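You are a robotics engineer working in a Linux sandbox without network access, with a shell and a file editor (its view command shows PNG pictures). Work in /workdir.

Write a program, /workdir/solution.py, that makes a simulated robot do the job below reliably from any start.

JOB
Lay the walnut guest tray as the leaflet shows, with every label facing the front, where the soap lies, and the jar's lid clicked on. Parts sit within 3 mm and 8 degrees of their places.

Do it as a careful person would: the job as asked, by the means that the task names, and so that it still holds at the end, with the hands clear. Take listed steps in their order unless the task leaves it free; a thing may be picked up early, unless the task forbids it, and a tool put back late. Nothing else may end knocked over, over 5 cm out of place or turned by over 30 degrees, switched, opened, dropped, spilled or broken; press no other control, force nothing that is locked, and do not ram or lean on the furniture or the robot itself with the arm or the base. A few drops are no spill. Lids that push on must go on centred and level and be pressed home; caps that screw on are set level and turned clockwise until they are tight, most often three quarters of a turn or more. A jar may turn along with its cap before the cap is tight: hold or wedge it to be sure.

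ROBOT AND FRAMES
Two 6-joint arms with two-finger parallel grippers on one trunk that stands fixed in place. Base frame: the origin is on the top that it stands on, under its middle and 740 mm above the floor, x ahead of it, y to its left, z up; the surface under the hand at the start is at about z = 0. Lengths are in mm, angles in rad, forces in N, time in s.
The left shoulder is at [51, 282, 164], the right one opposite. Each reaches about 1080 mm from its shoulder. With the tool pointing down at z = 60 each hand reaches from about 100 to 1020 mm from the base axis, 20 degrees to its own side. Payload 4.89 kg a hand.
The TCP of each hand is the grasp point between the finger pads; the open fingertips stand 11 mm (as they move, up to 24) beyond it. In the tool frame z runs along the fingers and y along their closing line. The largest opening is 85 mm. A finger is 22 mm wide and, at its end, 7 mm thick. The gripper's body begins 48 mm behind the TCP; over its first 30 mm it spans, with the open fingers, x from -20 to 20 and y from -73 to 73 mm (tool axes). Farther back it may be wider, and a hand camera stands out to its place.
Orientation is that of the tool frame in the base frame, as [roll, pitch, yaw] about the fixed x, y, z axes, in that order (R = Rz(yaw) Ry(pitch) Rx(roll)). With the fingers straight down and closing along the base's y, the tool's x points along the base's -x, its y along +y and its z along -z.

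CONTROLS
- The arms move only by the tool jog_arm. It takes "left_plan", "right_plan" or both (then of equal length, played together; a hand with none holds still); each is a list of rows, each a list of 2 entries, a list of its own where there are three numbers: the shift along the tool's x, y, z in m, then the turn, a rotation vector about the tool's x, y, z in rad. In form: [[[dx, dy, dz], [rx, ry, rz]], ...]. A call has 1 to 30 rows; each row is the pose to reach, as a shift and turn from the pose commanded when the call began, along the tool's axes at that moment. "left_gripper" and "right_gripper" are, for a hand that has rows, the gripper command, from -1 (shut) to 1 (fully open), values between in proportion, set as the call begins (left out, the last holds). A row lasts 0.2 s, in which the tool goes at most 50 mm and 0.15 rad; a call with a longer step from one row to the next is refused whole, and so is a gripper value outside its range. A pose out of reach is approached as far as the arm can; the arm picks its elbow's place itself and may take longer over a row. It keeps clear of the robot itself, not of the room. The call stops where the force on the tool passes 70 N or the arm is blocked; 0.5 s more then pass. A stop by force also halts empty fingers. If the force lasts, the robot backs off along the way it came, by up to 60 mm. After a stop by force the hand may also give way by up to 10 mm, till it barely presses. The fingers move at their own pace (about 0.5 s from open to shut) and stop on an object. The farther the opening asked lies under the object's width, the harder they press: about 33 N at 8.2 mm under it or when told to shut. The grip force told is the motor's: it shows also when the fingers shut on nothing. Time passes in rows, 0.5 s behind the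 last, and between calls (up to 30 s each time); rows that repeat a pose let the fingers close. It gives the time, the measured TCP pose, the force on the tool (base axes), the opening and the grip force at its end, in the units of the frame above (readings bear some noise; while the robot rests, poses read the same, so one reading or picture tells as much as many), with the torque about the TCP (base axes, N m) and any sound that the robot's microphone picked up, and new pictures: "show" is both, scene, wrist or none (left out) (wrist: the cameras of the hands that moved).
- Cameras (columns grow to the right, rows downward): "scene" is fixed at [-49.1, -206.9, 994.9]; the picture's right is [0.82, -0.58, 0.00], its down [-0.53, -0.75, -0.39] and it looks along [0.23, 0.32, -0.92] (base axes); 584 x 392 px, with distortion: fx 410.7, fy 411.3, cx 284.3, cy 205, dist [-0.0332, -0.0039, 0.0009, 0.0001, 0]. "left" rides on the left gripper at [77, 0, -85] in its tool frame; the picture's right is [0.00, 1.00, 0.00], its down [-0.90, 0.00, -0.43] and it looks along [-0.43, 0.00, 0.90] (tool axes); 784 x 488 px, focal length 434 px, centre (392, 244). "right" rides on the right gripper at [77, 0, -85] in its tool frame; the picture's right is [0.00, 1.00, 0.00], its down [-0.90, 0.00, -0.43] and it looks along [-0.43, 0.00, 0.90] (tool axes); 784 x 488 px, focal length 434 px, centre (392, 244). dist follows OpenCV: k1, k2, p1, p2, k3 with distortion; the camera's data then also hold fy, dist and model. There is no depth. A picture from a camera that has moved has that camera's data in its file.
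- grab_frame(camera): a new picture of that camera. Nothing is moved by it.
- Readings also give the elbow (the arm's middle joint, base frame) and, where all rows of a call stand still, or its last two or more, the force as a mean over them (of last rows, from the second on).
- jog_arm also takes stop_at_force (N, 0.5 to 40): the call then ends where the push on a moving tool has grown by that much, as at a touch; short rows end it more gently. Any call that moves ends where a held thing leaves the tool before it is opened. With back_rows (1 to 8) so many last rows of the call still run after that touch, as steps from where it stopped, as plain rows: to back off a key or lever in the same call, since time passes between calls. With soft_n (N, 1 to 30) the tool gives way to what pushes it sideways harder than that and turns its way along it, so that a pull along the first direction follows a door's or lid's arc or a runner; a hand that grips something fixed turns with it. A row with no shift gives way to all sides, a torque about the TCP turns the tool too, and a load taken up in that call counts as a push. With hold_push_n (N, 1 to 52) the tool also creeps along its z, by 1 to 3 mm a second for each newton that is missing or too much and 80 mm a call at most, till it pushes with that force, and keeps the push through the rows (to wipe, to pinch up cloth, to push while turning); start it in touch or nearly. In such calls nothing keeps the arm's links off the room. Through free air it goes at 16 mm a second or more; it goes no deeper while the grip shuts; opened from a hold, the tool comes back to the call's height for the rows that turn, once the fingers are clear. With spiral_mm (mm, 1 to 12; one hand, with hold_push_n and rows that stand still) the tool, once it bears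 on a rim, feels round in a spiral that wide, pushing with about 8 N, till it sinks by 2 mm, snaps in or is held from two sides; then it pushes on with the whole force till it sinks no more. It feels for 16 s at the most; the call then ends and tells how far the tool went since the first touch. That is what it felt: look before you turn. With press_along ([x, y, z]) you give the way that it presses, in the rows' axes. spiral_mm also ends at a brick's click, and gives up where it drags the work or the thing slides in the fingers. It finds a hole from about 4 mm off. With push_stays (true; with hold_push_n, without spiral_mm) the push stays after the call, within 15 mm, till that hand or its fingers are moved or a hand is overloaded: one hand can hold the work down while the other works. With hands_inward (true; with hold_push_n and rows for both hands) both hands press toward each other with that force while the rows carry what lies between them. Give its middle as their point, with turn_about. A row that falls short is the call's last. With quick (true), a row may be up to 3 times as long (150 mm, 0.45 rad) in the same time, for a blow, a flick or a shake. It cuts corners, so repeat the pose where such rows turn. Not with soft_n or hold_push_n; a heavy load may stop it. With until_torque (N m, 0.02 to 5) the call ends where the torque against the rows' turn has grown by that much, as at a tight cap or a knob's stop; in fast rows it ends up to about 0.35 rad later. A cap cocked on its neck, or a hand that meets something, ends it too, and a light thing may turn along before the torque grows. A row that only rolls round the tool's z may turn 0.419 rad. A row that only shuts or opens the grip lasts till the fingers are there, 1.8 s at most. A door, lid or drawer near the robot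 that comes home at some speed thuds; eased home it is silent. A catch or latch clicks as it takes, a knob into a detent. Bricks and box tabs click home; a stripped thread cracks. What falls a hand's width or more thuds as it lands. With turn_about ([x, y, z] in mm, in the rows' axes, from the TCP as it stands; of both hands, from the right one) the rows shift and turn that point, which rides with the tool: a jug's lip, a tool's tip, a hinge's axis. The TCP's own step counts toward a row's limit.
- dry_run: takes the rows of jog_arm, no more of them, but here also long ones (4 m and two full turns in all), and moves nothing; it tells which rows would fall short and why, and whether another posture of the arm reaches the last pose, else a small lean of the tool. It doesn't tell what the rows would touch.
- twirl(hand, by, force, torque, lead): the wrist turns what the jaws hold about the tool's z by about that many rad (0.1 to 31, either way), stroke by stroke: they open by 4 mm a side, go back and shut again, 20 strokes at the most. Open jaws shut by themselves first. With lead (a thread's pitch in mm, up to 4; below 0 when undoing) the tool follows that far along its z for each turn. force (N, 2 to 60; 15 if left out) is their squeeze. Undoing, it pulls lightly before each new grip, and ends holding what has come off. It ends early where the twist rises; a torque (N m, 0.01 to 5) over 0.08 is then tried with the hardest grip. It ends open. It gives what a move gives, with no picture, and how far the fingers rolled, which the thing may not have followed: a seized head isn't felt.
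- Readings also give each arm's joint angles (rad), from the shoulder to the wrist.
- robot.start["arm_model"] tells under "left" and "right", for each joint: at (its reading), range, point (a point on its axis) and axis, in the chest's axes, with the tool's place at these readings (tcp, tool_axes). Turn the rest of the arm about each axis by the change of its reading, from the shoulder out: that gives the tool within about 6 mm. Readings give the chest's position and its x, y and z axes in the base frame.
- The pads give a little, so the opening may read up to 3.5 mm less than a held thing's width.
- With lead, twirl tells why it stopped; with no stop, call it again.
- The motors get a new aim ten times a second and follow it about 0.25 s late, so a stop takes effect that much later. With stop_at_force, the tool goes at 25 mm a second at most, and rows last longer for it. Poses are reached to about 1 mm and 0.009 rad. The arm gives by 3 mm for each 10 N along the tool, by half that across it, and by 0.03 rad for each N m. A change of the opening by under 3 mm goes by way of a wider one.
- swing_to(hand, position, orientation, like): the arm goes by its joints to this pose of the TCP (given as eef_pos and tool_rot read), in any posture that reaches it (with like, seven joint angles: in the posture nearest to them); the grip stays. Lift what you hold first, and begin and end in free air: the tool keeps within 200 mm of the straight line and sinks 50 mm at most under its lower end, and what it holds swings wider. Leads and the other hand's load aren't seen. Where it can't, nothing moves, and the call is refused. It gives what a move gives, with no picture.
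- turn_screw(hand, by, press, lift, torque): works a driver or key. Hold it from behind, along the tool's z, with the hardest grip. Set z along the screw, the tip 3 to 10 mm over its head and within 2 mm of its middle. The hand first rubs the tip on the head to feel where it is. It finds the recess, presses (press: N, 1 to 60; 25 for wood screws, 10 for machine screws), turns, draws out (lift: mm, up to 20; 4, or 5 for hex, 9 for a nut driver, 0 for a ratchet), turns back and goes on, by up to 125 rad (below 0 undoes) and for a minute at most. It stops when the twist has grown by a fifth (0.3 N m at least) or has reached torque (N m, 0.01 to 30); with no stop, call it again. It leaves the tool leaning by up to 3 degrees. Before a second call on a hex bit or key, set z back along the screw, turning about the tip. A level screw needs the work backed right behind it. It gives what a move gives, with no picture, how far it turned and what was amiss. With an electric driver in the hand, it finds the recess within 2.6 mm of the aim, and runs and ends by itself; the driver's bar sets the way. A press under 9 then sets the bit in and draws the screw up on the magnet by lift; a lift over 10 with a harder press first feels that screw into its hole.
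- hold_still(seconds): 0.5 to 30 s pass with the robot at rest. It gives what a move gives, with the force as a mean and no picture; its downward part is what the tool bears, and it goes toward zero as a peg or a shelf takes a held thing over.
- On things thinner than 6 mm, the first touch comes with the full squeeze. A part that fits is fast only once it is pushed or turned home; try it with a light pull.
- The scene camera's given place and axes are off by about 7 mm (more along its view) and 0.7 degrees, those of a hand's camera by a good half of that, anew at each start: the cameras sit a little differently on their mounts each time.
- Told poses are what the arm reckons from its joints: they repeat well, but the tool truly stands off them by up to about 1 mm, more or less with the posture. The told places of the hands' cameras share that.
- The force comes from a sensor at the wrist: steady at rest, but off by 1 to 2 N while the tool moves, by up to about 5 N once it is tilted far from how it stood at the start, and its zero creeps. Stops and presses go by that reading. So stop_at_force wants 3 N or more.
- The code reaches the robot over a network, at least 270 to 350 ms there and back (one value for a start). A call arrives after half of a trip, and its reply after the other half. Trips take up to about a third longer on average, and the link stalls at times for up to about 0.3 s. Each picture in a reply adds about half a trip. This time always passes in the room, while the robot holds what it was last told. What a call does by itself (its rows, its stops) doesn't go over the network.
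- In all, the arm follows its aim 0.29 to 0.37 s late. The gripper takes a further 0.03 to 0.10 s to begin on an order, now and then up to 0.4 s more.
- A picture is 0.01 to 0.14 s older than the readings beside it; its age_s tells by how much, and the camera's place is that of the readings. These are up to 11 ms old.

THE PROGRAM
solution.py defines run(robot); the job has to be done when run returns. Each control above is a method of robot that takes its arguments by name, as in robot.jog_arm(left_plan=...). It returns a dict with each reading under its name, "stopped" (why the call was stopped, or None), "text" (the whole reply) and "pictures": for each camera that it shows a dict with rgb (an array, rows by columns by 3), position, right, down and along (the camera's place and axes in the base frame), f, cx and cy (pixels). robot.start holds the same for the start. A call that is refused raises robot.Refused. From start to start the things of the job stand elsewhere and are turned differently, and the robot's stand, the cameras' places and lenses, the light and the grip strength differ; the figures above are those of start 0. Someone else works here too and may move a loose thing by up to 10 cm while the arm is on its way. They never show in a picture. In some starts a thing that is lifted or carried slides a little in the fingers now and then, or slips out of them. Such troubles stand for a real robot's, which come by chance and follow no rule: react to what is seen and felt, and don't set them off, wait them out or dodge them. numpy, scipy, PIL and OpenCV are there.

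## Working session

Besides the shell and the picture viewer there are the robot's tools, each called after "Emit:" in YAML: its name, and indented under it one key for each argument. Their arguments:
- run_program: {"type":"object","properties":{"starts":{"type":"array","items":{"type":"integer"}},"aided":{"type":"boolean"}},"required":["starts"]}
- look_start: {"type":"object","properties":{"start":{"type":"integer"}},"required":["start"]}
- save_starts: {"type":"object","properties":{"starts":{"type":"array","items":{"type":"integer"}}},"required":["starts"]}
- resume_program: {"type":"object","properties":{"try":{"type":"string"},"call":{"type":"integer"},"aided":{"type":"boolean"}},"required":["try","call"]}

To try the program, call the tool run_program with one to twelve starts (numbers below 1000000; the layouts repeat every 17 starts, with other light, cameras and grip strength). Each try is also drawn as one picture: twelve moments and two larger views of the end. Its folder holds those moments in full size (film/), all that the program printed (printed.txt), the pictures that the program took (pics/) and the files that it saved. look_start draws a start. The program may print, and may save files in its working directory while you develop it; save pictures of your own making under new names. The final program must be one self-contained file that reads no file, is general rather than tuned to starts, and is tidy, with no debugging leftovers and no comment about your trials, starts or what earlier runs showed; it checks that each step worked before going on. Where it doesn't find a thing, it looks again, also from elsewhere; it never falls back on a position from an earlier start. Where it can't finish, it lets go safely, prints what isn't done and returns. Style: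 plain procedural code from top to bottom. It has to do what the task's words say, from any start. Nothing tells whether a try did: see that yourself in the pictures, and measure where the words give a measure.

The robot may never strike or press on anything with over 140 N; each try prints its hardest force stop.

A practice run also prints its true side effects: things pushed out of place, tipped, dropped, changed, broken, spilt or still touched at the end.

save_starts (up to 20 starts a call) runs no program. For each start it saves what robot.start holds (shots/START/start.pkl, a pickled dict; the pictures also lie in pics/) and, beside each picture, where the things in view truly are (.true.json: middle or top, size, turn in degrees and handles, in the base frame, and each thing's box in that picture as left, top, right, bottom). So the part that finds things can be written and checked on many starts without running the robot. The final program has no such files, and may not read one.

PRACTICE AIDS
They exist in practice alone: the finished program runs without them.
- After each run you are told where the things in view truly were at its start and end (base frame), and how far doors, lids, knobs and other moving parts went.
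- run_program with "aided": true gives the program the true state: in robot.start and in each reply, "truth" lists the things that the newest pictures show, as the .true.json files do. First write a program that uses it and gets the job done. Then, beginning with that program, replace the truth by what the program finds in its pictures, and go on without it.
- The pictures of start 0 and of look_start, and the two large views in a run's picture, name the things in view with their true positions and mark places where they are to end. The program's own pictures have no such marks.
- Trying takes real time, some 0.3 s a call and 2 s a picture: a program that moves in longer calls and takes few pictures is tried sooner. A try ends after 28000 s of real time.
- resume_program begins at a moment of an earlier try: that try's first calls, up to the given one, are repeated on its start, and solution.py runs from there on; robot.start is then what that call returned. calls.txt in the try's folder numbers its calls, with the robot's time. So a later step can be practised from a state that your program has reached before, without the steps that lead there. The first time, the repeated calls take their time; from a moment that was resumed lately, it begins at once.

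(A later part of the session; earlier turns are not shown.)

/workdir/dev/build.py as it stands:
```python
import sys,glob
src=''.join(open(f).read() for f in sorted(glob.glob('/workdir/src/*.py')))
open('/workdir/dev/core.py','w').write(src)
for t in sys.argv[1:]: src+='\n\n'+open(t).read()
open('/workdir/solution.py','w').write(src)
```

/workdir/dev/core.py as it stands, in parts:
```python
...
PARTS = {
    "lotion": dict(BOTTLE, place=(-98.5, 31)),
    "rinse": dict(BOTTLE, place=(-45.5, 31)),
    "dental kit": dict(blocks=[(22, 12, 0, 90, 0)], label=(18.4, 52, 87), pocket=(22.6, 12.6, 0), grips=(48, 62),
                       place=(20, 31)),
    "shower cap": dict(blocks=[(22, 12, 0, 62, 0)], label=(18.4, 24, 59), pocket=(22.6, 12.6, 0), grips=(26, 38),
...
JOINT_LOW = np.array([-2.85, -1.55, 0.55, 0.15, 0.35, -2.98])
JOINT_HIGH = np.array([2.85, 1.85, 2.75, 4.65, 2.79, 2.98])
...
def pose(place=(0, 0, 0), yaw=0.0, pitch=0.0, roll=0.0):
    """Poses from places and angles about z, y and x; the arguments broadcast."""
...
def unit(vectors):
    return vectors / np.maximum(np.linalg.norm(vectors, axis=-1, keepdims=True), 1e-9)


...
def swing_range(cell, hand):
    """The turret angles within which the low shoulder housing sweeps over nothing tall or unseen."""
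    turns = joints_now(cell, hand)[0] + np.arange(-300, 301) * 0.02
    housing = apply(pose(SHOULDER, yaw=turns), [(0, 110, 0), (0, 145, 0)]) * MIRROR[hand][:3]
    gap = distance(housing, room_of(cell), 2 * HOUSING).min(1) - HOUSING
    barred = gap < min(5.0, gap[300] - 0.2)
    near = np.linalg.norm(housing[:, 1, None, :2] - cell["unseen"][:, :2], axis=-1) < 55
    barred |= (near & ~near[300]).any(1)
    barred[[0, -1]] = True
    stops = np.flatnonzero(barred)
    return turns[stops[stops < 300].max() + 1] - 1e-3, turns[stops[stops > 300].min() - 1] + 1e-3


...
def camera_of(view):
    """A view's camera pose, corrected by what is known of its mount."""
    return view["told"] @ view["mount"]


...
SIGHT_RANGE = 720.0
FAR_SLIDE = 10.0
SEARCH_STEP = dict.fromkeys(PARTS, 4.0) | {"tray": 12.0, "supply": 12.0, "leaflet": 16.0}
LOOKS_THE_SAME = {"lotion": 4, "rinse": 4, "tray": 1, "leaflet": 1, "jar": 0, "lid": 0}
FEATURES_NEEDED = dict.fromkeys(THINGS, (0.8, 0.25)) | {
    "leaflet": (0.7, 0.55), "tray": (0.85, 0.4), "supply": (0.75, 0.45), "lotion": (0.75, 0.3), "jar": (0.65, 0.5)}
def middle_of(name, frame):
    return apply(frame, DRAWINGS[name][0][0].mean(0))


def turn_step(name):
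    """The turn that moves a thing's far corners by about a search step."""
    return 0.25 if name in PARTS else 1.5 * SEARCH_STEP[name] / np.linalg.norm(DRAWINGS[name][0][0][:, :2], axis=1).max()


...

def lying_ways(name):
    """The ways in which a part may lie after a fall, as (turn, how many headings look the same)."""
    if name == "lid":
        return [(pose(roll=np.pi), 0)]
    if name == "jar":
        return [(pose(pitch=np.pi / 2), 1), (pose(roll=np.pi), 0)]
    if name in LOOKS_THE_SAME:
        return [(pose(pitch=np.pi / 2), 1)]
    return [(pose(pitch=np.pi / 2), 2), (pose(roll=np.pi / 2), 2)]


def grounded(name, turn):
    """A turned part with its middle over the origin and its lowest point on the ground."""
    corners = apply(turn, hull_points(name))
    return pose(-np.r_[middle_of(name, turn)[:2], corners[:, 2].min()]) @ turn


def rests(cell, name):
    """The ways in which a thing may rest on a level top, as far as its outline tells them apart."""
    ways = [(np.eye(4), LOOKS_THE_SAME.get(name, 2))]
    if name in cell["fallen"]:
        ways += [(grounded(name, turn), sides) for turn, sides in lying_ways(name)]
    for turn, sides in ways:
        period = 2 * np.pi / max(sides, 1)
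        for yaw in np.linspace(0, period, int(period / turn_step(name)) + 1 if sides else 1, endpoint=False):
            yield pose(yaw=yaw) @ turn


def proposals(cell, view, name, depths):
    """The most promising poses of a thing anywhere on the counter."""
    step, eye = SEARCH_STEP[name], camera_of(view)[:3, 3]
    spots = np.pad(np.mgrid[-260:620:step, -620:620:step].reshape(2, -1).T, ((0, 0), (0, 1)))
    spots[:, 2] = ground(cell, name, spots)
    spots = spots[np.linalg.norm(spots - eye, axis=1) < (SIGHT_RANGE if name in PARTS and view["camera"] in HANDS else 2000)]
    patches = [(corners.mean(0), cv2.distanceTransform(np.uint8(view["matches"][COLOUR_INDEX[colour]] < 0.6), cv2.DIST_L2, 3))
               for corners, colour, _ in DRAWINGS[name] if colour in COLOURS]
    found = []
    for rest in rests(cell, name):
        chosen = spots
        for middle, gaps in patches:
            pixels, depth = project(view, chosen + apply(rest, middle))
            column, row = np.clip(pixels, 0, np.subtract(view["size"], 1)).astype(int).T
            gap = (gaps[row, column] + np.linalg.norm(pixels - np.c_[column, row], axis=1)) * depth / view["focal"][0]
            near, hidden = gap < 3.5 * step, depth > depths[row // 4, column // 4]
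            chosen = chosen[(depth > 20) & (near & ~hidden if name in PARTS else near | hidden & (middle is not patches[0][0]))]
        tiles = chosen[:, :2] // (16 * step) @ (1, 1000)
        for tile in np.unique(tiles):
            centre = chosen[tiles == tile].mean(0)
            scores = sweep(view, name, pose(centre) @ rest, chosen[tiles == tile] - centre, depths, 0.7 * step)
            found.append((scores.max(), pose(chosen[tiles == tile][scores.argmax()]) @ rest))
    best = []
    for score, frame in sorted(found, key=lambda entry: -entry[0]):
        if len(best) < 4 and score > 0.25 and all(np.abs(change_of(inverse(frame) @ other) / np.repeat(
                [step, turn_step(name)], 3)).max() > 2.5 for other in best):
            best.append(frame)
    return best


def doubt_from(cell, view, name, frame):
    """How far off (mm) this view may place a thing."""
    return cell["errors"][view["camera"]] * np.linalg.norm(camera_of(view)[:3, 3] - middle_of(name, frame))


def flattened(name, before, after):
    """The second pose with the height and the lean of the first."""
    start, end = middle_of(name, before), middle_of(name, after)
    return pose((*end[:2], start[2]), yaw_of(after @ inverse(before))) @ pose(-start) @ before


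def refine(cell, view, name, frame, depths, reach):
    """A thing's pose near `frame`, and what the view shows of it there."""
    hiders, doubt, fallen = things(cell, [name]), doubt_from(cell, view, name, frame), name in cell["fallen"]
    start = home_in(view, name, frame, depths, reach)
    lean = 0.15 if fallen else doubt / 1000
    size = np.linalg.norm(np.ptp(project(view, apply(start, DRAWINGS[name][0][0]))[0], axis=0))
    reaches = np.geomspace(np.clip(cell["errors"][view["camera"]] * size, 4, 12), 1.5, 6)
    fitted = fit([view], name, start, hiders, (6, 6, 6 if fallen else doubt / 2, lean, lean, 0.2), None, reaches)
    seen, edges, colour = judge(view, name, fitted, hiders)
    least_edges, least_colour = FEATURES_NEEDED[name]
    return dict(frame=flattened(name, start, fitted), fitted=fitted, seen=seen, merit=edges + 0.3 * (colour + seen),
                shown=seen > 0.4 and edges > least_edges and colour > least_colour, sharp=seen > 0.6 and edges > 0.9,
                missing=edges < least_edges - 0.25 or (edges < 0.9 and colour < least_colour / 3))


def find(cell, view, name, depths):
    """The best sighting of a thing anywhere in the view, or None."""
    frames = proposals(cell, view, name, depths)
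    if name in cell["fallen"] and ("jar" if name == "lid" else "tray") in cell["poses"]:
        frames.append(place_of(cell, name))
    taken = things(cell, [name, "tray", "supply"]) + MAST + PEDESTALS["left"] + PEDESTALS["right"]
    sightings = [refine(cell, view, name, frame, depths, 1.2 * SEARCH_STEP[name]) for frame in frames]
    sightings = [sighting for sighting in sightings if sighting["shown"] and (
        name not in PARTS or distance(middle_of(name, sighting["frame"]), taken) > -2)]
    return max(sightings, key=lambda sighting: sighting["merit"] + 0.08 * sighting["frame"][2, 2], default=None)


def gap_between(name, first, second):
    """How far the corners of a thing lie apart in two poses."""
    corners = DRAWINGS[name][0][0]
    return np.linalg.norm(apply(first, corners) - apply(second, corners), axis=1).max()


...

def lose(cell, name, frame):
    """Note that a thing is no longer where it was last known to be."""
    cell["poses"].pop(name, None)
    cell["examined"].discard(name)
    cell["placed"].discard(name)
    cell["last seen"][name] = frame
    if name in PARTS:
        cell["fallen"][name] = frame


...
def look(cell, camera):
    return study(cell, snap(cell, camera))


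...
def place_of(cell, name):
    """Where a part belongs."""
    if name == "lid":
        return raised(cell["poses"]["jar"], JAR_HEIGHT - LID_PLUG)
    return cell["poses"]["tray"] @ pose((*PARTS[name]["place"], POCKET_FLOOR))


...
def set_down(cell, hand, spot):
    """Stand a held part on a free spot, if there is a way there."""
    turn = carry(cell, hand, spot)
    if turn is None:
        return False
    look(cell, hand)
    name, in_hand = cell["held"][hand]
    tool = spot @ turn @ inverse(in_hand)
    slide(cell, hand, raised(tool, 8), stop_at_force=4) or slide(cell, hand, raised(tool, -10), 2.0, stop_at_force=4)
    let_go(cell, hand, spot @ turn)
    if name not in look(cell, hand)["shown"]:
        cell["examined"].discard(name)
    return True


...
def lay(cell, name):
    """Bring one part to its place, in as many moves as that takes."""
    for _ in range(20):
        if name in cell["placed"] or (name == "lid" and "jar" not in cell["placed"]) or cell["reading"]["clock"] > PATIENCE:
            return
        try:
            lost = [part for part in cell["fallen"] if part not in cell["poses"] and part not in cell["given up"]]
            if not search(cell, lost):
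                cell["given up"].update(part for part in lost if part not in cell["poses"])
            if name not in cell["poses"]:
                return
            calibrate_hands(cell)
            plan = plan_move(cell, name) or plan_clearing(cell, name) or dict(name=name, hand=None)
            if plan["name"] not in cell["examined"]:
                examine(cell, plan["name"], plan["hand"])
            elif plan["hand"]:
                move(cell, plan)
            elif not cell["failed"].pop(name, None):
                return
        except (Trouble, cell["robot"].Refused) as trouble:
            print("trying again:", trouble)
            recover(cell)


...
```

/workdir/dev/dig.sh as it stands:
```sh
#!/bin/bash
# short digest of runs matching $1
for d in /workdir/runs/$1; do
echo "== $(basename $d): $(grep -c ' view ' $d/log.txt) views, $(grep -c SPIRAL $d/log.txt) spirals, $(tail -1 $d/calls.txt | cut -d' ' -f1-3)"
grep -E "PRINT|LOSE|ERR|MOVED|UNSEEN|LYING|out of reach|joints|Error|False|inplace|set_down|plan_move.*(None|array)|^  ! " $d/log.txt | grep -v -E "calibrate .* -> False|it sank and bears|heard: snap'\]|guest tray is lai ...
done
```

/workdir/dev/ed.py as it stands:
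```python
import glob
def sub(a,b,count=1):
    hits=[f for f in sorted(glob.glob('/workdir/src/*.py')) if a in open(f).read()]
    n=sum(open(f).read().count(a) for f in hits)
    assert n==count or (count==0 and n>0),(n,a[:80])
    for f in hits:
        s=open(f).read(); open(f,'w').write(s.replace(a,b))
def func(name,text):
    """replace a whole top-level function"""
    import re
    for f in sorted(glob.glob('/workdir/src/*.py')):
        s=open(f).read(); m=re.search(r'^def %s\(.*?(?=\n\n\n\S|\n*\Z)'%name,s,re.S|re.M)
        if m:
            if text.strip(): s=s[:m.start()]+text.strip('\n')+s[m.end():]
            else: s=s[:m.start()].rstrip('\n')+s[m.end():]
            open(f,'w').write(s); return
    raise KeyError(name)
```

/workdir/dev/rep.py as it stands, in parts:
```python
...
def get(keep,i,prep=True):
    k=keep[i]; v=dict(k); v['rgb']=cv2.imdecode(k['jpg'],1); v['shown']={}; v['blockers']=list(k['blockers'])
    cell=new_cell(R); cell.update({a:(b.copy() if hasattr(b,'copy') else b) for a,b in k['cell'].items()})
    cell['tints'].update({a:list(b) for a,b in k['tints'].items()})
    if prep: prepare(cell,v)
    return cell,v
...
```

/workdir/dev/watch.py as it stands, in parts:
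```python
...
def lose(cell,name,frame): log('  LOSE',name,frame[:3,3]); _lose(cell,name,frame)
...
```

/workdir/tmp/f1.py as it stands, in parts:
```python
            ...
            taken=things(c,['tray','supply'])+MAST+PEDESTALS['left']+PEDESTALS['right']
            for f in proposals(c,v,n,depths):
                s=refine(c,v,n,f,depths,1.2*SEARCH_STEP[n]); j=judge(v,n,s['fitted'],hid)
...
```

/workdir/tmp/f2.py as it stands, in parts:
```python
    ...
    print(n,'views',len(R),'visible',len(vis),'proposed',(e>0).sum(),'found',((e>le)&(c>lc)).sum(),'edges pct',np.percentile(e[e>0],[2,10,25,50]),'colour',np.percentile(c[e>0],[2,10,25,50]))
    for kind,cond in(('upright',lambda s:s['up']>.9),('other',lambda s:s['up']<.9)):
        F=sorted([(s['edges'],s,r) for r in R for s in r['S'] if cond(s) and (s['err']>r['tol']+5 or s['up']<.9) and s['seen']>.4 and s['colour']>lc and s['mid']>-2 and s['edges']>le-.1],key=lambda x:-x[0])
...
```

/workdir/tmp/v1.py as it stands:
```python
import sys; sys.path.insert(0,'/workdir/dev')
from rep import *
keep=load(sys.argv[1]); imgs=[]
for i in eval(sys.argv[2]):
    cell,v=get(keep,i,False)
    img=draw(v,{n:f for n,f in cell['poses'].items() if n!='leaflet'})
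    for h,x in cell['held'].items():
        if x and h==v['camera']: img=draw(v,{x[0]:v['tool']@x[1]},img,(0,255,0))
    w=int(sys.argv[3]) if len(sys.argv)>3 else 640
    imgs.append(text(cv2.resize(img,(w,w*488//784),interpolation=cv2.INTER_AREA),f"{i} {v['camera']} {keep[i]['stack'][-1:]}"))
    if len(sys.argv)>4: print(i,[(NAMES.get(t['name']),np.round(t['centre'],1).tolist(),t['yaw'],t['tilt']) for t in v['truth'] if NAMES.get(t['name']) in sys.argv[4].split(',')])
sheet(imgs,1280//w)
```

```bash
cd /workdir && cat > tmp/e4.py <<'E'
import sys; sys.path.insert(0,'dev')
from ed import *
func('lying_ways','''def lying_ways(name):
    """The ways in which a part may lie after a fall, as (turn, how many headings look the same)."""
    if name == "lid":
        return [(pose(roll=np.pi), 0)]
    if name in LOOKS_THE_SAME:
        return [(pose(pitch=np.pi / 2), 1)]
    return [(pose(pitch=np.pi / 2), 2), (pose(roll=np.pi / 2), 2)]
''')
func('rests','''def rests(name, toppled):
    """The ways in which a thing may stand or lie on a level top, as far as its outline tells them apart."""
    ways = [(np.eye(4), LOOKS_THE_SAME.get(name, 2))]
    for turn, sides in [(grounded(name, turn), sides) for turn, sides in lying_ways(name)] if toppled else ways:
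        period = 2 * np.pi / max(sides, 1)
        for yaw in np.linspace(0, period, int(period / turn_step(name)) + 1 if sides else 1, endpoint=False):
            yield pose(yaw=yaw) @ turn
''')
sub('def proposals(cell, view, name, depths):','def proposals(cell, view, name, depths, toppled=False):')
sub('for rest in rests(cell, name):','for rest in rests(name, toppled):')
sub('''    least_edges, least_colour = FEATURES_NEEDED[name]
''','''    least_edges, least_colour = FEATURES_NEEDED[name]
    least_seen, least_edges = (0.4, least_edges) if frame[2, 2] > 0.7 else (0.6, EDGES_IF_TOPPLED)
''')
sub('shown=seen > 0.4 and edges','shown=seen > least_seen and edges')
sub('FAR_SLIDE = 10.0\n','FAR_SLIDE = 10.0\nEDGES_IF_TOPPLED = 0.87\n')
sub('''    if name in cell["fallen"] and ("jar" if name == "lid" else "tray") in cell["poses"]:
        frames.append(place_of(cell, name))
''','''    if name in cell["fallen"]:
        frames += proposals(cell, view, name, depths, True)
        frames += [place_of(cell, name)] if ("jar" if name == "lid" else "tray") in cell["poses"] else []
''')
func('lose','''def lose(cell, name, frame):
    """Note that a thing is no longer where it was last known to be; one that a hand came near may have fallen."""
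    if name in cell["examined"]:
        cell["fallen"][name] = frame
    cell["poses"].pop(name, None)
    cell["examined"].discard(name)
    cell["placed"].discard(name)
    cell["last seen"][name] = frame
''')
sub('''lost = [part for part in cell["fallen"] if part not in cell["poses"] and part not in cell["given up"]]''','''lost = [part for part in PARTS if part not in cell["poses"] and part not in cell["given up"]]''')
sub('''    if name not in look(cell, hand)["shown"]:
        cell["examined"].discard(name)
''','''    if name not in look(cell, hand)["shown"]:
        cell["examined"].discard(name)
        cell["fallen"][name] = spot @ turn
''')
sub('''    return turns[stops[stops < 300].max() + 1] - 1e-3, turns[stops[stops > 300].min() - 1] + 1e-3
''','''    low, high = turns[stops[stops < 300].max() + 1] - 1e-3, turns[stops[stops > 300].min() - 1] + 1e-3
    return max(low, JOINT_LOW[0]), min(high, JOINT_HIGH[0])
''')
E
python tmp/e4.py && python dev/build.py dev/watch.py && sed -i 's/for f in proposals(c,v,n,depths):/for f in proposals(c,v,n,depths)+proposals(c,v,n,depths,True):/' tmp/f1.py && sed -i "s/for kind,cond in(('upright',lambda s:s\['up'\]>.9),('other',lambda s:s\['up'\]<.9)):/for kind,cond,le in(('upright',lambda s:s['up']>.9,le),('other',lambda s:s['up']<.9 and s['seen']>.6,EDGES_IF_TOPPLED)):/" tmp/f2.py && (timeout 560 python tmp/f1.py 022_start14,021_start2,022_start5,020_start0 all 7 tmp/fa_a.pkl & timeout 560 python tmp/f1.py 022_start10,021_start3,021_start4,018_start12 all 6 tmp/fa_b.pkl; wait); python tmp/f2.py "tmp/fa_*.pkl" 5
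```

```text
lotion views 26 visible 11 proposed 11 found 9 edges pct [0.61 0.83 0.86 0.89] colour [0.22 0.26 0.39 0.46]
   false upright 0 above 0
   false other 0 above 0
rinse views 38 visible 16 proposed 16 found 16 edges pct [0.84 0.87 0.91 0.93] colour [0.5  0.57 0.68 0.75]
   false upright 1 above 1
       021_start4 18 r {'err': 10.98, 'up': 1.0, 'seen': 1.0, 'edges': 0.89, 'colour': 0.61, 'hull': 40.0, 'drift': 2.7, 'dist': 454.88}
   false other 1 above 0
       021_start4 24 r {'err': 69.43, 'up': 0.0, 'seen': 1.0, 'edges': 0.77, 'colour': 0.51, 'hull': 40.0, 'drift': 2.87, 'dist': 468.28}
dental kit views 47 visible 11 proposed 11 found 10 edges pct [0.77 0.88 0.96 0.99] colour [0.66 0.74 0.87 0.91]
   false upright 2 above 1
       022_start14 35 r {'err': 15.77, 'up': 1.0, 'seen': 0.41, 'edges': 0.86, 'colour': 0.89, 'hull': -1.6, 'drift': 0.67, 'dist': 294.98}
       022_start14 49 l {'err': 16.39, 'up': 1.0, 'seen': 0.56, 'edges': 0.76, 'colour': 0.61, 'hull': 4.36, 'drift': 1.48, 'dist': 545.02}
   false other 3 above 2
       021_start2 21 s {'err': 28.73, 'up': 0.0, 'seen': 1.0, 'edges': 1.0, 'colour': 0.59, 'hull': 40.0, 'drift': 15.86, 'dist': 1012.28}
       021_start2 21 s {'err': 28.53, 'up': 0.0, 'seen': 1.0, 'edges': 0.97, 'colour': 0.62, 'hull': 40.0, 'drift': 15.05, 'dist': 1012.28}
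       021_start2 21 s {'err': 13.29, 'up': 0.0, 'seen': 1.0, 'edges': 0.82, 'colour': 0.47, 'hull': 40.0, 'drift': 15.19, 'dist': 995.87}
shower cap views 57 visible 18 proposed 18 found 18 edges pct [0.86 0.9  0.95 0.97] colour [0.61 0.71 0.84 0.92]
   false upright 2 above 0
       022_start14 42 r {'err': 43.01, 'up': 1.0, 'seen': 0.91, 'edges': 0.77, 'colour': 0.44, 'hull': 21.1, 'drift': 3.31, 'dist': 487.81}
       022_start14 42 r {'err': 42.15, 'up': 1.0, 'seen': 0.91, 'edges': 0.75, 'colour': 0.44, 'hull': 21.86, 'drift': 4.06, 'dist': 488.25}
   false other 8 above 5
       022_start14 42 r {'err': 9.12, 'up': 0.0, 'seen': 1.0, 'edges': 0.99, 'colour': 0.79, 'hull': 40.0, 'drift': 6.25, 'dist': 480.89}
       021_start2 21 s {'err': 4.58, 'up': 0.0, 'seen': 0.82, 'edges': 0.97, 'colour': 0.73, 'hull': 39.55, 'drift': 1.42, 'dist': 833.73}
       021_start2 21 s {'err': 4.74, 'up': 0.0, 'seen': 0.74, 'edges': 0.94, 'colour': 0.74, 'hull': 39.51, 'drift': 5.28, 'dist': 849.48}
       022_start14 42 r {'err': 9.65, 'up': 0.0, 'seen': 1.0, 'edges': 0.89, 'colour': 0.77, 'hull': 40.0, 'drift': 4.93, 'dist': 519.18}
       022_start14 42 r {'err': 9.74, 'up': 0.0, 'seen': 1.0, 'edges': 0.88, 'colour': 0.79, 'hull': 40.0, 'drift': 5.97, 'dist': 519.24}
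soap views 73 visible 27 proposed 27 found 27 edges pct [0.91 0.94 0.98 0.98] colour [0.67 0.7  0.72 0.91]
   false upright 6 above 2
       020_start0 28 r {'err': 14.77, 'up': 1.0, 'seen': 0.42, 'edges': 0.9, 'colour': 0.81, 'hull': 40.0, 'drift': 0.76, 'dist': 318.32}
       020_start0 28 r {'err': 14.79, 'up': 1.0, 'seen': 0.43, 'edges': 0.89, 'colour': 0.81, 'hull': 40.0, 'drift': 0.88, 'dist': 318.31}
       020_start0 49 r {'err': 18.08, 'up': 1.0, 'seen': 0.84, 'edges': 0.76, 'colour': 0.53, 'hull': 29.38, 'drift': 5.41, 'dist': 236.44}
       020_start0 49 r {'err': 17.81, 'up': 1.0, 'seen': 0.84, 'edges': 0.71, 'colour': 0.54, 'hull': 29.74, 'drift': 4.94, 'dist': 236.31}
       022_start5 35 l {'err': 13.32, 'up': 1.0, 'seen': 0.61, 'edges': 0.71, 'colour': 0.29, 'hull': 26.4, 'drift': 3.3, 'dist': 386.21}
   false other 23 above 8
       021_start2 21 s {'err': 9.18, 'up': 0.0, 'seen': 0.85, 'edges': 0.98, 'colour': 0.79, 'hull': 40.0, 'drift': 6.9, 'dist': 887.29}
       021_start2 21 s {'err': 5.11, 'up': 0.0, 'seen': 1.0, 'edges': 0.94, 'colour': 0.86, 'hull': 40.0, 'drift': 7.76, 'dist': 875.72}
       022_start14 84 l {'err': 2.37, 'up': 0.0, 'seen': 1.0, 'edges': 0.93, 'colour': 0.99, 'hull': 40.0, 'drift': 8.1, 'dist': 252.25}
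       021_start2 21 s {'err': 7.75, 'up': 0.0, 'seen': 1.0, 'edges': 0.92, 'colour': 0.86, 'hull': 40.0, 'drift': 12.45, 'dist': 881.11}
       022_start14 56 l {'err': 5.04, 'up': 0.0, 'seen': 0.68, 'edges': 0.9, 'colour': 0.82, 'hull': 40.0, 'drift': 3.6, 'dist': 336.59}
jar views 97 visible 32 proposed 31 found 31 edges pct [0.69 0.84 0.9  0.95] colour [0.78 0.89 0.94 0.97]
   false upright 0 above 0
   false other 2 above 0
       022_start14 182 r {'err': 33.84, 'up': 0.0, 'seen': 1.0, 'edges': 0.81, 'colour': 0.77, 'hull': 40.0, 'drift': 9.03, 'dist': 581.67}
       022_start14 182 r {'err': 33.81, 'up': 0.0, 'seen': 1.0, 'edges': 0.79, 'colour': 0.77, 'hull': 40.0, 'drift': 9.05, 'dist': 581.65}
lid views 106 visible 37 proposed 36 found 36 edges pct [0.84 0.86 0.91 0.94] colour [0.67 0.74 0.8  0.86]
   false upright 0 above 0
   false other 2 above 0
       022_start14 28 l {'err': 2.75, 'up': -1.0, 'seen': 1.0, 'edges': 0.81, 'colour': 0.74, 'hull': 40.0, 'drift': 4.14, 'dist': 685.87}
       022_start14 28 l {'err': 5.35, 'up': -1.0, 'seen': 1.0, 'edges': 0.79, 'colour': 0.73, 'hull': 40.0, 'drift': 1.86, 'dist': 692.1}
```

```bash
cd /workdir && grep -v "calibrate .* -> False" runs/021_start4/log.txt | cut -c1-220 | sed -n 1,42p; python tmp/v1.py 021_start4 "[18,19]" 640 rinse,tray
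```

```text
      view 0  s ['survey'] letrsurideshsolija +leaflet[447.  26.   0.] +tray[ 109. -172.    0.] +supply[140. 146.  -0.] +rinse[ 276. -139.   -0.] +dental kit[-54. 116.   0.] +shower cap[257.  24.   0.] +soap[100. 204.   
      view 1  s ['overview'] letrsudeshlilo +lotion[276. 140.   0.]
  overview ->  | call 4 clock 20.8 cpu 1
      view 2  l ['survey'] lesudeshsoliloja
      view 3  l ['survey'] trsurideshsoliloja
      view 4  r ['calibrate'] trri
      view 5  r ['calibrate'] ri
      view 6  r ['calibrate'] ri
      view 7  r ['calibrate'] 
      view 8  r ['calibrate'] trri
      view 9  r ['calibrate'] tr
      view 10  r ['calibrate'] tr
      mount [ 3.55 -2.16  4.96  0.29 -0.43 -0.2 ] miss [0.31 0.28 0.17 0.55]
      view 10 again r ['calibrate'] trri
      view 10 again r ['calibrate'] trri
      view 10 again r ['calibrate'] tr
      view 10 again r ['calibrate'] tr
  calibrate right tray -> True | call 34 clock 104.3 cpu 17
      view 11  l ['calibrate'] trri
      view 12  l ['calibrate'] trri
      view 13  l ['calibrate'] trli
      view 14  l ['calibrate'] trrili
      mount [ 2.11 -4.07 -4.02  0.01 -0.53 -0.02] miss [0.15 0.11 0.23 0.2 ]
      view 14 again l ['calibrate'] trri
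      view 14 again l ['calibrate'] trri
      view 14 again l ['calibrate'] trli
      view 14 again l ['calibrate'] trrili
  calibrate left tray -> True | call 49 clock 147.6 cpu 6
      view 15  s ['overview'] letrsudeshsoliloja
      mount [ 0.22 -3.15  0.54  1.16  0.07 -0.07] miss [0.16]
      view 15 again s ['overview'] letrsudeshsolilojari
  overview ->  | call 53 clock 158.0 cpu 1
      view 16  l ['sharpen'] lelo
  sharpen leaflet ->  | call 56 clock 165.7 cpu 1
      view 17  r ['sharpen'] sudeshsoliloja
  sharpen supply ->  | call 60 clock 176.6 cpu 1
 survey ->  | call 60 clock 176.6 cpu 41
 plan_move lotion -> ('lotion', 'right', 0.75, 'tilt', 0.0, '') | call 60 clock 176.6 cpu 0
      view 18  r ['examine'] surishloja
      view 19  r ['examine'] susolo
      view 20  r ['examine'] sushsolilo
      view 21  r ['examine'] sushsoloja
18 [('tray', [135.0, -176.0, 11.0], -79.0, 0), ('rinse', [301.0, -141.0, 41.0], -173.0, 0)]
19 [('tray', [135.0, -176.0, 11.0], -79.0, 0), ('rinse', [301.0, -141.0, 41.0], -173.0, 0)]
```

View /workdir/tmp/a.png

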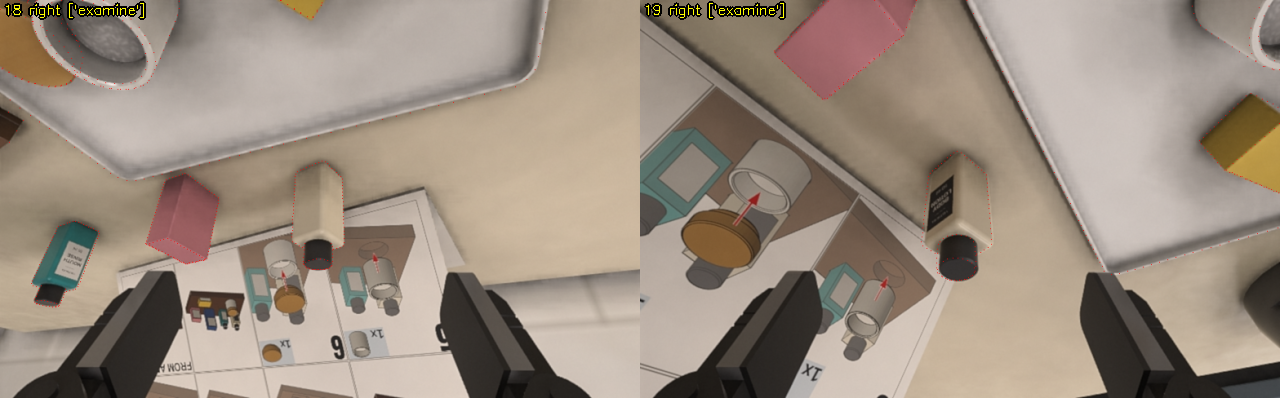

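```bash
cd /workdir && cat > tmp/e5.py <<'E'
import sys; sys.path.insert(0,'dev')
from ed import *
func('doubt_from','''def doubt_from(cell, view, name, frame):
    """How far off (mm) this view may place a thing: the more so, the farther away and the lower the camera is."""
    ray = camera_of(view)[:3, 3] - middle_of(name, frame)
    return cell["errors"][view["camera"]] * np.linalg.norm(ray) / np.sqrt(max(unit(ray)[2], 0.2))
''')
sub('''    return dict(frame=flattened(name, start, fitted), fitted=fitted, seen=seen, merit=edges + 0.3 * (colour + seen),
''','''    level = flattened(name, start, fitted)
    return dict(frame=level, fitted=fitted, seen=seen,
                merit=edges + 0.3 * (colour + seen) - fallen * gap_between(name, level, fitted) / 60,
''')
E
python tmp/e5.py && python dev/build.py dev/watch.py
```

```text
(no output)
```

Emit:
run_program:
  starts: [14,6,1,7,8]
  aided: true

```text
start 14: the program ran to its end; ended at 937 s after 396 calls; force stops 0; side effects: none; picture: runs/023_start14/film.png
truly, at the start (base frame, mm): walnut guest tray middle [150.0, -167.0, 11.0], turned -85.0 degrees; body lotion bottle middle [175.0, 234.0, 45.0], turned -160.0 degrees; mouth rinse bottle middle [273.0, 395.0, 41.0], turned 5.0 degrees; dental kit carton middle [306.0, 160.0, 45.0], turned -152.0 degrees; shower cap carton middle [36.0, 116.0, 31.0], turned 1.0 degrees; wrapped face soap middle [124.0, 269.0, 19.0], turned -88.0 degrees; cotton pad jar middle [126.0, 149.0, 27.0], turned 110.0 degrees; bamboo jar lid middle [116.0, 66.0, 13.0], turned -17.0 degrees; guest tray leaflet middle [390.0, -93.0, 133.0], turned -92.0 degrees
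truly, at the end (base frame, mm): walnut guest tray middle [150.0, -167.0, 11.0], turned -85.0 degrees; body lotion bottle middle [172.0, -66.0, 47.0], turned -85.0 degrees; mouth rinse bottle middle [177.0, -119.0, 47.0], turned -85.0 degrees; dental kit carton middle [182.0, -184.0, 51.0], turned -85.0 degrees; shower cap carton middle [188.0, -253.0, 37.0], turned -85.0 degrees; wrapped face soap middle [124.0, -225.0, 21.0], turned -85.0 degrees; cotton pad jar middle [116.0, -98.0, 29.0], turned 98.0 degrees; bamboo jar lid middle [116.0, -98.0, 54.0], turned 122.0 degrees
The guest tray is laid.

start 6: the program ran to its end; ended at 869 s after 373 calls; force stops 0; side effects: none; picture: runs/023_start6/film.png
truly, at the start (base frame, mm): walnut guest tray middle [175.0, -166.0, 11.0], turned -32.0 degrees; body lotion bottle middle [-54.0, 203.0, 41.0], turned -66.0 degrees; mouth rinse bottle middle [371.0, 243.0, 41.0], turned -155.0 degrees; dental kit carton middle [312.0, 160.0, 45.0], turned 19.0 degrees; shower cap carton middle [214.0, 198.0, 35.0], turned 171.0 degrees; wrapped face soap middle [129.0, 271.0, 19.0], turned -94.0 degrees; cotton pad jar middle [124.0, 167.0, 27.0], turned -94.0 degrees; bamboo jar lid middle [118.0, 77.0, 13.0], turned -94.0 degrees; guest tray leaflet middle [478.0, -81.0, 133.0], turned -98.0 degrees
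truly, at the end (base frame, mm): walnut guest tray middle [175.0, -164.0, 11.0], turned -32.0 degrees; body lotion bottle middle [109.0, -86.0, 47.0], turned -33.0 degrees; mouth rinse bottle middle [153.0, -114.0, 47.0], turned -32.0 degrees; dental kit carton middle [209.0, -149.0, 51.0], turned -32.0 degrees; shower cap carton middle [268.0, -185.0, 37.0], turned -32.0 degrees; wrapped face soap middle [206.0, -221.0, 21.0], turned -32.0 degrees; cotton pad jar middle [101.0, -150.0, 29.0], turned 163.0 degrees; bamboo jar lid middle [101.0, -150.0, 55.0], turned -67.0 degrees
The guest tray is laid.

start 1: the program ran to its end; ended at 988 s after 406 calls; force stops 0; side effects: none; picture: runs/023_start1/film.png
truly, at the start (base frame, mm): walnut guest tray middle [132.0, -162.0, 11.0], turned -82.0 degrees; body lotion bottle middle [33.0, 263.0, 41.0], turned 6.0 degrees; mouth rinse bottle middle [293.0, -40.0, 41.0], turned -67.0 degrees; dental kit carton middle [317.0, 41.0, 45.0], turned 129.0 degrees; shower cap carton middle [288.0, 116.0, 31.0], turned 26.0 degrees; wrapped face soap middle [124.0, 285.0, 19.0], turned -90.0 degrees; cotton pad jar middle [126.0, 180.0, 27.0], turned -90.0 degrees; bamboo jar lid middle [126.0, 90.0, 13.0], turned -90.0 degrees; guest tray leaflet middle [486.0, 30.0, 133.0], turned -92.0 degrees
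truly, at the end (base frame, mm): walnut guest tray middle [132.0, -161.0, 11.0], turned -82.0 degrees; body lotion bottle middle [149.0, -60.0, 47.0], turned -82.0 degrees; mouth rinse bottle middle [156.0, -112.0, 47.0], turned -82.0 degrees; dental kit carton middle [165.0, -176.0, 51.0], turned -82.0 degrees; shower cap carton middle [174.0, -245.0, 37.0], turned -82.0 degrees; wrapped face soap middle [109.0, -220.0, 21.0], turned -82.0 degrees; cotton pad jar middle [95.0, -95.0, 29.0], turned 83.0 degrees; bamboo jar lid middle [95.0, -95.0, 54.0], turned -51.0 degrees
The guest tray is laid.

start 7: the program ran to its end; ended at 905 s after 394 calls; force stops 0; side effects: none; picture: runs/023_start7/film.png
truly, at the start (base frame, mm): walnut guest tray middle [178.0, -223.0, 11.0], turned 141.0 degrees; body lotion bottle middle [59.0, 194.0, 41.0], turned 143.0 degrees; mouth rinse bottle middle [281.0, 51.0, 41.0], turned -62.0 degrees; dental kit carton middle [-26.0, 259.0, 45.0], turned 113.0 degrees; shower cap carton middle [323.0, 225.0, 31.0], turned -5.0 degrees; wrapped face soap middle [143.0, 293.0, 19.0], turned 109.0 degrees; cotton pad jar middle [126.0, 180.0, 27.0], turned -90.0 degrees; bamboo jar lid middle [133.0, 108.0, 13.0], turned -131.0 degrees; guest tray leaflet middle [472.0, -100.0, 133.0], turned -97.0 degrees; white supply tray middle [160.0, 190.0, 7.0], turned -90.0 degrees
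truly, at the end (base frame, mm): walnut guest tray middle [178.0, -223.0, 11.0], turned 141.0 degrees; body lotion bottle middle [235.0, -310.0, 47.0], turned 141.0 degrees; mouth rinse bottle middle [194.0, -276.0, 47.0], turned 141.0 degrees; dental kit carton middle [143.0, -234.0, 51.0], turned 141.0 degrees; shower cap carton middle [89.0, -191.0, 37.0], turned 141.0 degrees; wrapped face soap middle [155.0, -165.0, 21.0], turned 141.0 degrees; cotton pad jar middle [250.0, -247.0, 29.0], turned 160.0 degrees; bamboo jar lid middle [250.0, -247.0, 54.0], turned -56.0 degrees
The guest tray is laid.

start 8: the program ran to its end; ended at 846 s after 344 calls; force stops 0; side effects: none; picture: runs/023_start8/film.png
truly, at the start (base frame, mm): walnut guest tray middle [143.0, -151.0, 11.0], turned -96.0 degrees; body lotion bottle middle [-35.0, 142.0, 41.0], turned -158.0 degrees; mouth rinse bottle middle [270.0, -51.0, 41.0], turned -22.0 degrees; dental kit carton middle [249.0, 136.0, 45.0], turned 10.0 degrees; shower cap carton middle [360.0, 211.0, 31.0], turned 105.0 degrees; wrapped face soap middle [105.0, 262.0, 19.0], turned -89.0 degrees; cotton pad jar middle [109.0, 157.0, 27.0], turned -89.0 degrees; bamboo jar lid middle [111.0, 67.0, 13.0], turned -89.0 degrees; guest tray leaflet middle [461.0, -105.0, 133.0], turned -82.0 degrees
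truly, at the end (base frame, mm): walnut guest tray middle [143.0, -150.0, 11.0], turned -97.0 degrees; body lotion bottle middle [186.0, -57.0, 47.0], turned -97.0 degrees; mouth rinse bottle middle [179.0, -110.0, 47.0], turned -97.0 degrees; dental kit carton middle [172.0, -174.0, 51.0], turned -97.0 degrees; shower cap carton middle [163.0, -244.0, 37.0], turned -97.0 degrees; wrapped face soap middle [106.0, -200.0, 21.0], turned -97.0 degrees; cotton pad jar middle [125.0, -76.0, 29.0], turned -98.0 degrees; bamboo jar lid middle [125.0, -75.0, 55.0], turned 97.0 degrees
The guest tray is laid.
```

```bash
cd /workdir && sed -i 's/| grep -v -E "calibrate/| grep -v -E "\\[.set_down.\\] [a-z]* *(held[^U]*)?$|calibrate/' dev/dig.sh && dev/dig.sh "023_*" 180 22
```

```text
== 023_start1: 97 views, 0 spirals, 406 988.2 s
! 22 69.2 ['the left upper arm leant on something, up to 8 N']
! 25 74.7 ['the left upper arm leant on something, up to 79 N', 'stopped in row 8 (left hand): the arm was blocked (upper arm on something outside); the commanded pose is now the m
! 26 76.8 ['the left upper arm leant on something, up to 67 N']
! 27 78.2 ['the left upper arm leant on something, up to 76 N', 'stopped in row 3 (left hand): the arm was blocked (upper arm on something outside); the commanded pose is now the m
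! 28 79.6 ['the left upper arm leant on something, up to 77 N', 'stopped in row 3 (left hand): the arm was blocked (upper arm on something outside); the commanded pose is now the m
! 29 81.2 ['the left upper arm leant on something, up to 66 N']
! 30 82.7 ['the left upper arm leant on something, up to 77 N', 'stopped in row 3 (left hand): the arm was blocked (upper arm on something outside); the commanded pose is now the m
! 31 84.1 ['the left upper arm leant on something, up to 76 N', 'stopped in row 3 (left hand): the arm was blocked (upper arm on something outside); the commanded pose is now the m
! 32 85.7 ['the left upper arm leant on something, up to 68 N']
! 33 87.1 ['the left upper arm leant on something, up to 78 N', 'stopped in row 3 (left hand): the arm was blocked (upper arm on something outside); the commanded pose is now the m
! 34 90.2 ['the left upper arm leant on something, up to 70 N']
! 37 98.1 ['the left upper arm leant on something, up to 51 N']
LOSE lotion [ -2.83 269.77   0.  ]
plan_move soap -> ('soap', 'right', 2.36, 'tilt', 0.3, array([285., -55.,   0.])) | call 257 clock 635.1 cpu 3
plan_move soap -> ('soap', 'right', 2.36, 'tilt', 0.3, array([285., -55.,   0.])) | call 266 clock 664.1 cpu 3
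set_down right -> True | call 288 clock 710.6 cpu 1
== 023_start14: 93 views, 0 spirals, 396 936.7 s
view 24  l ['calibrate'] trsh MOVED tray[-9.  8.  0.]
plan_move soap -> ('soap', 'right', 2.33, 'tilt', 0.3, array([315., 245.,   0.])) | call 243 clock 566.8 cpu 2
plan_move soap -> ('soap', 'right', 2.33, 'tilt', 0.3, array([315., 245.,   0.])) | call 252 clock 597.1 cpu 2
set_down right -> True | call 275 clock 647.0 cpu 1
== 023_start6: 87 views, 1 spirals, 373 869.1 s
plan_move soap -> ('soap', 'right', 2.33, 'tilt', 0.3, array([345., 230.,   0.])) | call 210 clock 492.7 cpu 2
plan_move soap -> ('soap', 'right', 2.33, 'tilt', 0.3, array([345., 230.,   0.])) | call 224 clock 531.6 cpu 2
set_down right -> True | call 245 clock 576.7 cpu 1
inplace lid None
inplace lid None
== 023_start7: 90 views, 0 spirals, 394 904.4 s
plan_move soap -> ('soap', 'right', 2.28, 'tilt', 0.3, array([255., -70.,   0.])) | call 244 clock 545.2 cpu 2
plan_move soap -> ('soap', 'right', 2.28, 'tilt', 0.3, array([255., -70.,   0.])) | call 253 clock 577.5 cpu 2
set_down right -> True | call 276 clock 625.8 cpu 1
== 023_start8: 80 views, 1 spirals, 344 845.5 s
view 13  r ['sharpen'] trsu MOVED supply[ 19. 188.  -0.] ERR supply 470/6
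view 14  l ['sharpen'] sudesoliloja MOVED supply[370. 291.   0.]
plan_move soap -> ('soap', 'right', 2.33, 'tilt', 0.3, array([ -30., -220.,    0.])) | call 199 clock 475.6 cpu 2
plan_move soap -> ('soap', 'right', 2.33, 'tilt', 0.3, array([ -30., -220.,    0.])) | call 210 clock 512.3 cpu 2
view 47  r ['take'] so MOVED soap[ 47. -52.   0.]
PRINT trying again: the soap has been moved
```

```bash
cd /workdir && wc -l src/*.py dev/*.py && ls runs/023_start1 && head -80 runs/023_start1/log.txt | cut -c1-260
```

```text
   294 src/a_model.py
   231 src/b_motion.py
   145 src/c_camera.py
   188 src/d_see.py
   300 src/e_find.py
   190 src/f_search.py
   167 src/g_plan.py
   308 src/h_handle.py
   125 dev/aided1.py
     5 dev/build.py
    46 dev/collect.py
  1823 dev/core.py
    30 dev/data.py
     9 dev/digest.py
    17 dev/ed.py
    64 dev/kin.py
    12 dev/probe.py
     5 dev/probe2.py
    44 dev/rep.py
   140 dev/sim.py
    18 dev/spy.py
    27 dev/topdown.py
    67 dev/watch.py
  4255 total
calls.txt
film
film.png
log.txt
pics
printed.txt
solution.py
views.pkl
      view 0  s ['survey'] letrsurideshli +leaflet[480.  28.   0.] +tray[ 128. -166.    0.] +supply[155. 188.  -0.] +rinse[287. -44.   0.] +dental kit[310.  38.   0.] +shower cap[281. 112.   0.] +lid[119.  84.   4.]
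      view 1  s ['overview'] letrsurideshlija +jar[119. 174.   4.]
  overview ->  | call 4 clock 18.8 cpu 1
      view 2  r ['survey'] trsurideshsolija +soap[118. 286.   4.]
      view 3  l ['survey'] susolija
      view 4  l ['survey'] surideshsolija
      view 5  r ['survey'] tr
  ! 22 69.2 ['the left upper arm leant on something, up to 8 N']
      view 6  l ['survey'] sudeshsolija
  ! 25 74.7 ['the left upper arm leant on something, up to 79 N', 'stopped in row 8 (left hand): the arm was blocked (upper arm on something outside); the commanded pose is now the measured one']
  ! 26 76.8 ['the left upper arm leant on something, up to 67 N']
  ! 27 78.2 ['the left upper arm leant on something, up to 76 N', 'stopped in row 3 (left hand): the arm was blocked (upper arm on something outside); the commanded pose is now the measured one']
  ! 28 79.6 ['the left upper arm leant on something, up to 77 N', 'stopped in row 3 (left hand): the arm was blocked (upper arm on something outside); the commanded pose is now the measured one']
  ! 29 81.2 ['the left upper arm leant on something, up to 66 N']
  ! 30 82.7 ['the left upper arm leant on something, up to 77 N', 'stopped in row 3 (left hand): the arm was blocked (upper arm on something outside); the commanded pose is now the measured one']
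  ! 31 84.1 ['the left upper arm leant on something, up to 76 N', 'stopped in row 3 (left hand): the arm was blocked (upper arm on something outside); the commanded pose is now the measured one']
  ! 32 85.7 ['the left upper arm leant on something, up to 68 N']
  ! 33 87.1 ['the left upper arm leant on something, up to 78 N', 'stopped in row 3 (left hand): the arm was blocked (upper arm on something outside); the commanded pose is now the measured one']
  ! 34 90.2 ['the left upper arm leant on something, up to 70 N']
      view 7  l ['survey'] trsurideshsolija
  ! 37 98.1 ['the left upper arm leant on something, up to 51 N']
      view 8  r ['survey'] 
      view 9  r ['survey'] trli
      view 10  l ['survey'] sudeshsoli
      view 11  r ['survey'] sushsolija
      view 12  l ['survey'] trlo +lotion[  3. 261.   0.]
      view 13  r ['calibrate'] tr
      view 14  r ['calibrate'] tr
      view 15  r ['calibrate'] trri
      view 16  r ['calibrate'] tr
      mount [-0.99  0.22 -2.65 -0.49  0.12 -0.18] miss [0.4  0.14 0.32 0.24]
      view 16 again r ['calibrate'] tr
      view 16 again r ['calibrate'] tr
      view 16 again r ['calibrate'] trri
      view 16 again r ['calibrate'] tr
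  calibrate right tray -> True | call 75 clock 219.0 cpu 8
  calibrate left tray -> False | call 75 clock 219.0 cpu 0
      view 17  l ['calibrate'] sushsolija
      view 18  l ['calibrate'] sudeshsolija
      view 19  l ['calibrate'] sudeshsolija
      view 20  l ['calibrate'] sudeshsolija
      mount [ 0.15 -0.91  0.95  0.03 -0.2  -0.17] miss [0.23 0.09 0.2  0.12]
      view 20 again l ['calibrate'] sushsolijade
      view 20 again l ['calibrate'] sudeshsolija
      view 20 again l ['calibrate'] sudeshsolija
      view 20 again l ['calibrate'] sudeshsolija
  calibrate left supply -> True | call 89 clock 251.1 cpu 4
      view 21  s ['overview'] letrsurideshlija
      mount [-0.35 -0.69 -0.27  0.22 -0.09  0.08] miss [0.09]
      view 21 again s ['overview'] letrsurideshlija
  overview ->  | call 94 clock 264.0 cpu 1
      view 22  r ['sharpen'] le
  sharpen leaflet ->  | call 97 clock 272.1 cpu 1
  sharpen supply ->  | call 97 clock 272.1 cpu 0
 survey ->  | call 97 clock 272.1 cpu 43
 calibrate left tray -> False | call 97 clock 272.1 cpu 0
 plan_move lotion -> ('lotion', 'right', 1.06, 'tilt', 0.3, '') | call 97 clock 272.1 cpu 0
      view 23  r ['examine'] soloja
  LOSE lotion [ -2.83 269.77   0.  ]
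      view 24  r ['examine'] suja
      view 25  r ['examine'] trsurideshsoliloja +lotion[ -2. 269.   0.]
      view 26  r ['examine'] soloja
 examine lotion right ->  | call 112 clock 314.0 cpu 8
 calibrate left tray -> False | call 112 clock 314.0 cpu 0
 plan_move lotion -> ('lotion', 'right', 0.98, 'tilt', 0.3, '') | call 112 clock 314.0 cpu 0
      view 27  r ['take'] solo
      view 28  r ['take'] solo
 take ->  | call 125 clock 339.9 cpu 1
      view 29  r ['put_in_place'] lotrsushli held[-0.1 -0.  -0.2]
      view 30  r ['put_in_place'] lotr held[-0.5  0.  -0.7]
 put_in_place right ->  | call 138 clock 366.0 cpu 1
      view 31  r [] trsurili
 confirm ->  | call 140 clock 367.5 cpu 0
      view 32  l ['calibrate'] trli
      view 33  l ['calibrate'] tr
      view 34  l ['calibrate'] trsuride
      view 35  l ['calibrate'] tr
      mount [-0.72 -1.26  4.16  0.17 -0.05  0.33] miss [0.27 0.19 0.37 0.44]
      view 35 again l ['calibrate'] trli
      view 35 again l ['calibrate'] tr
```

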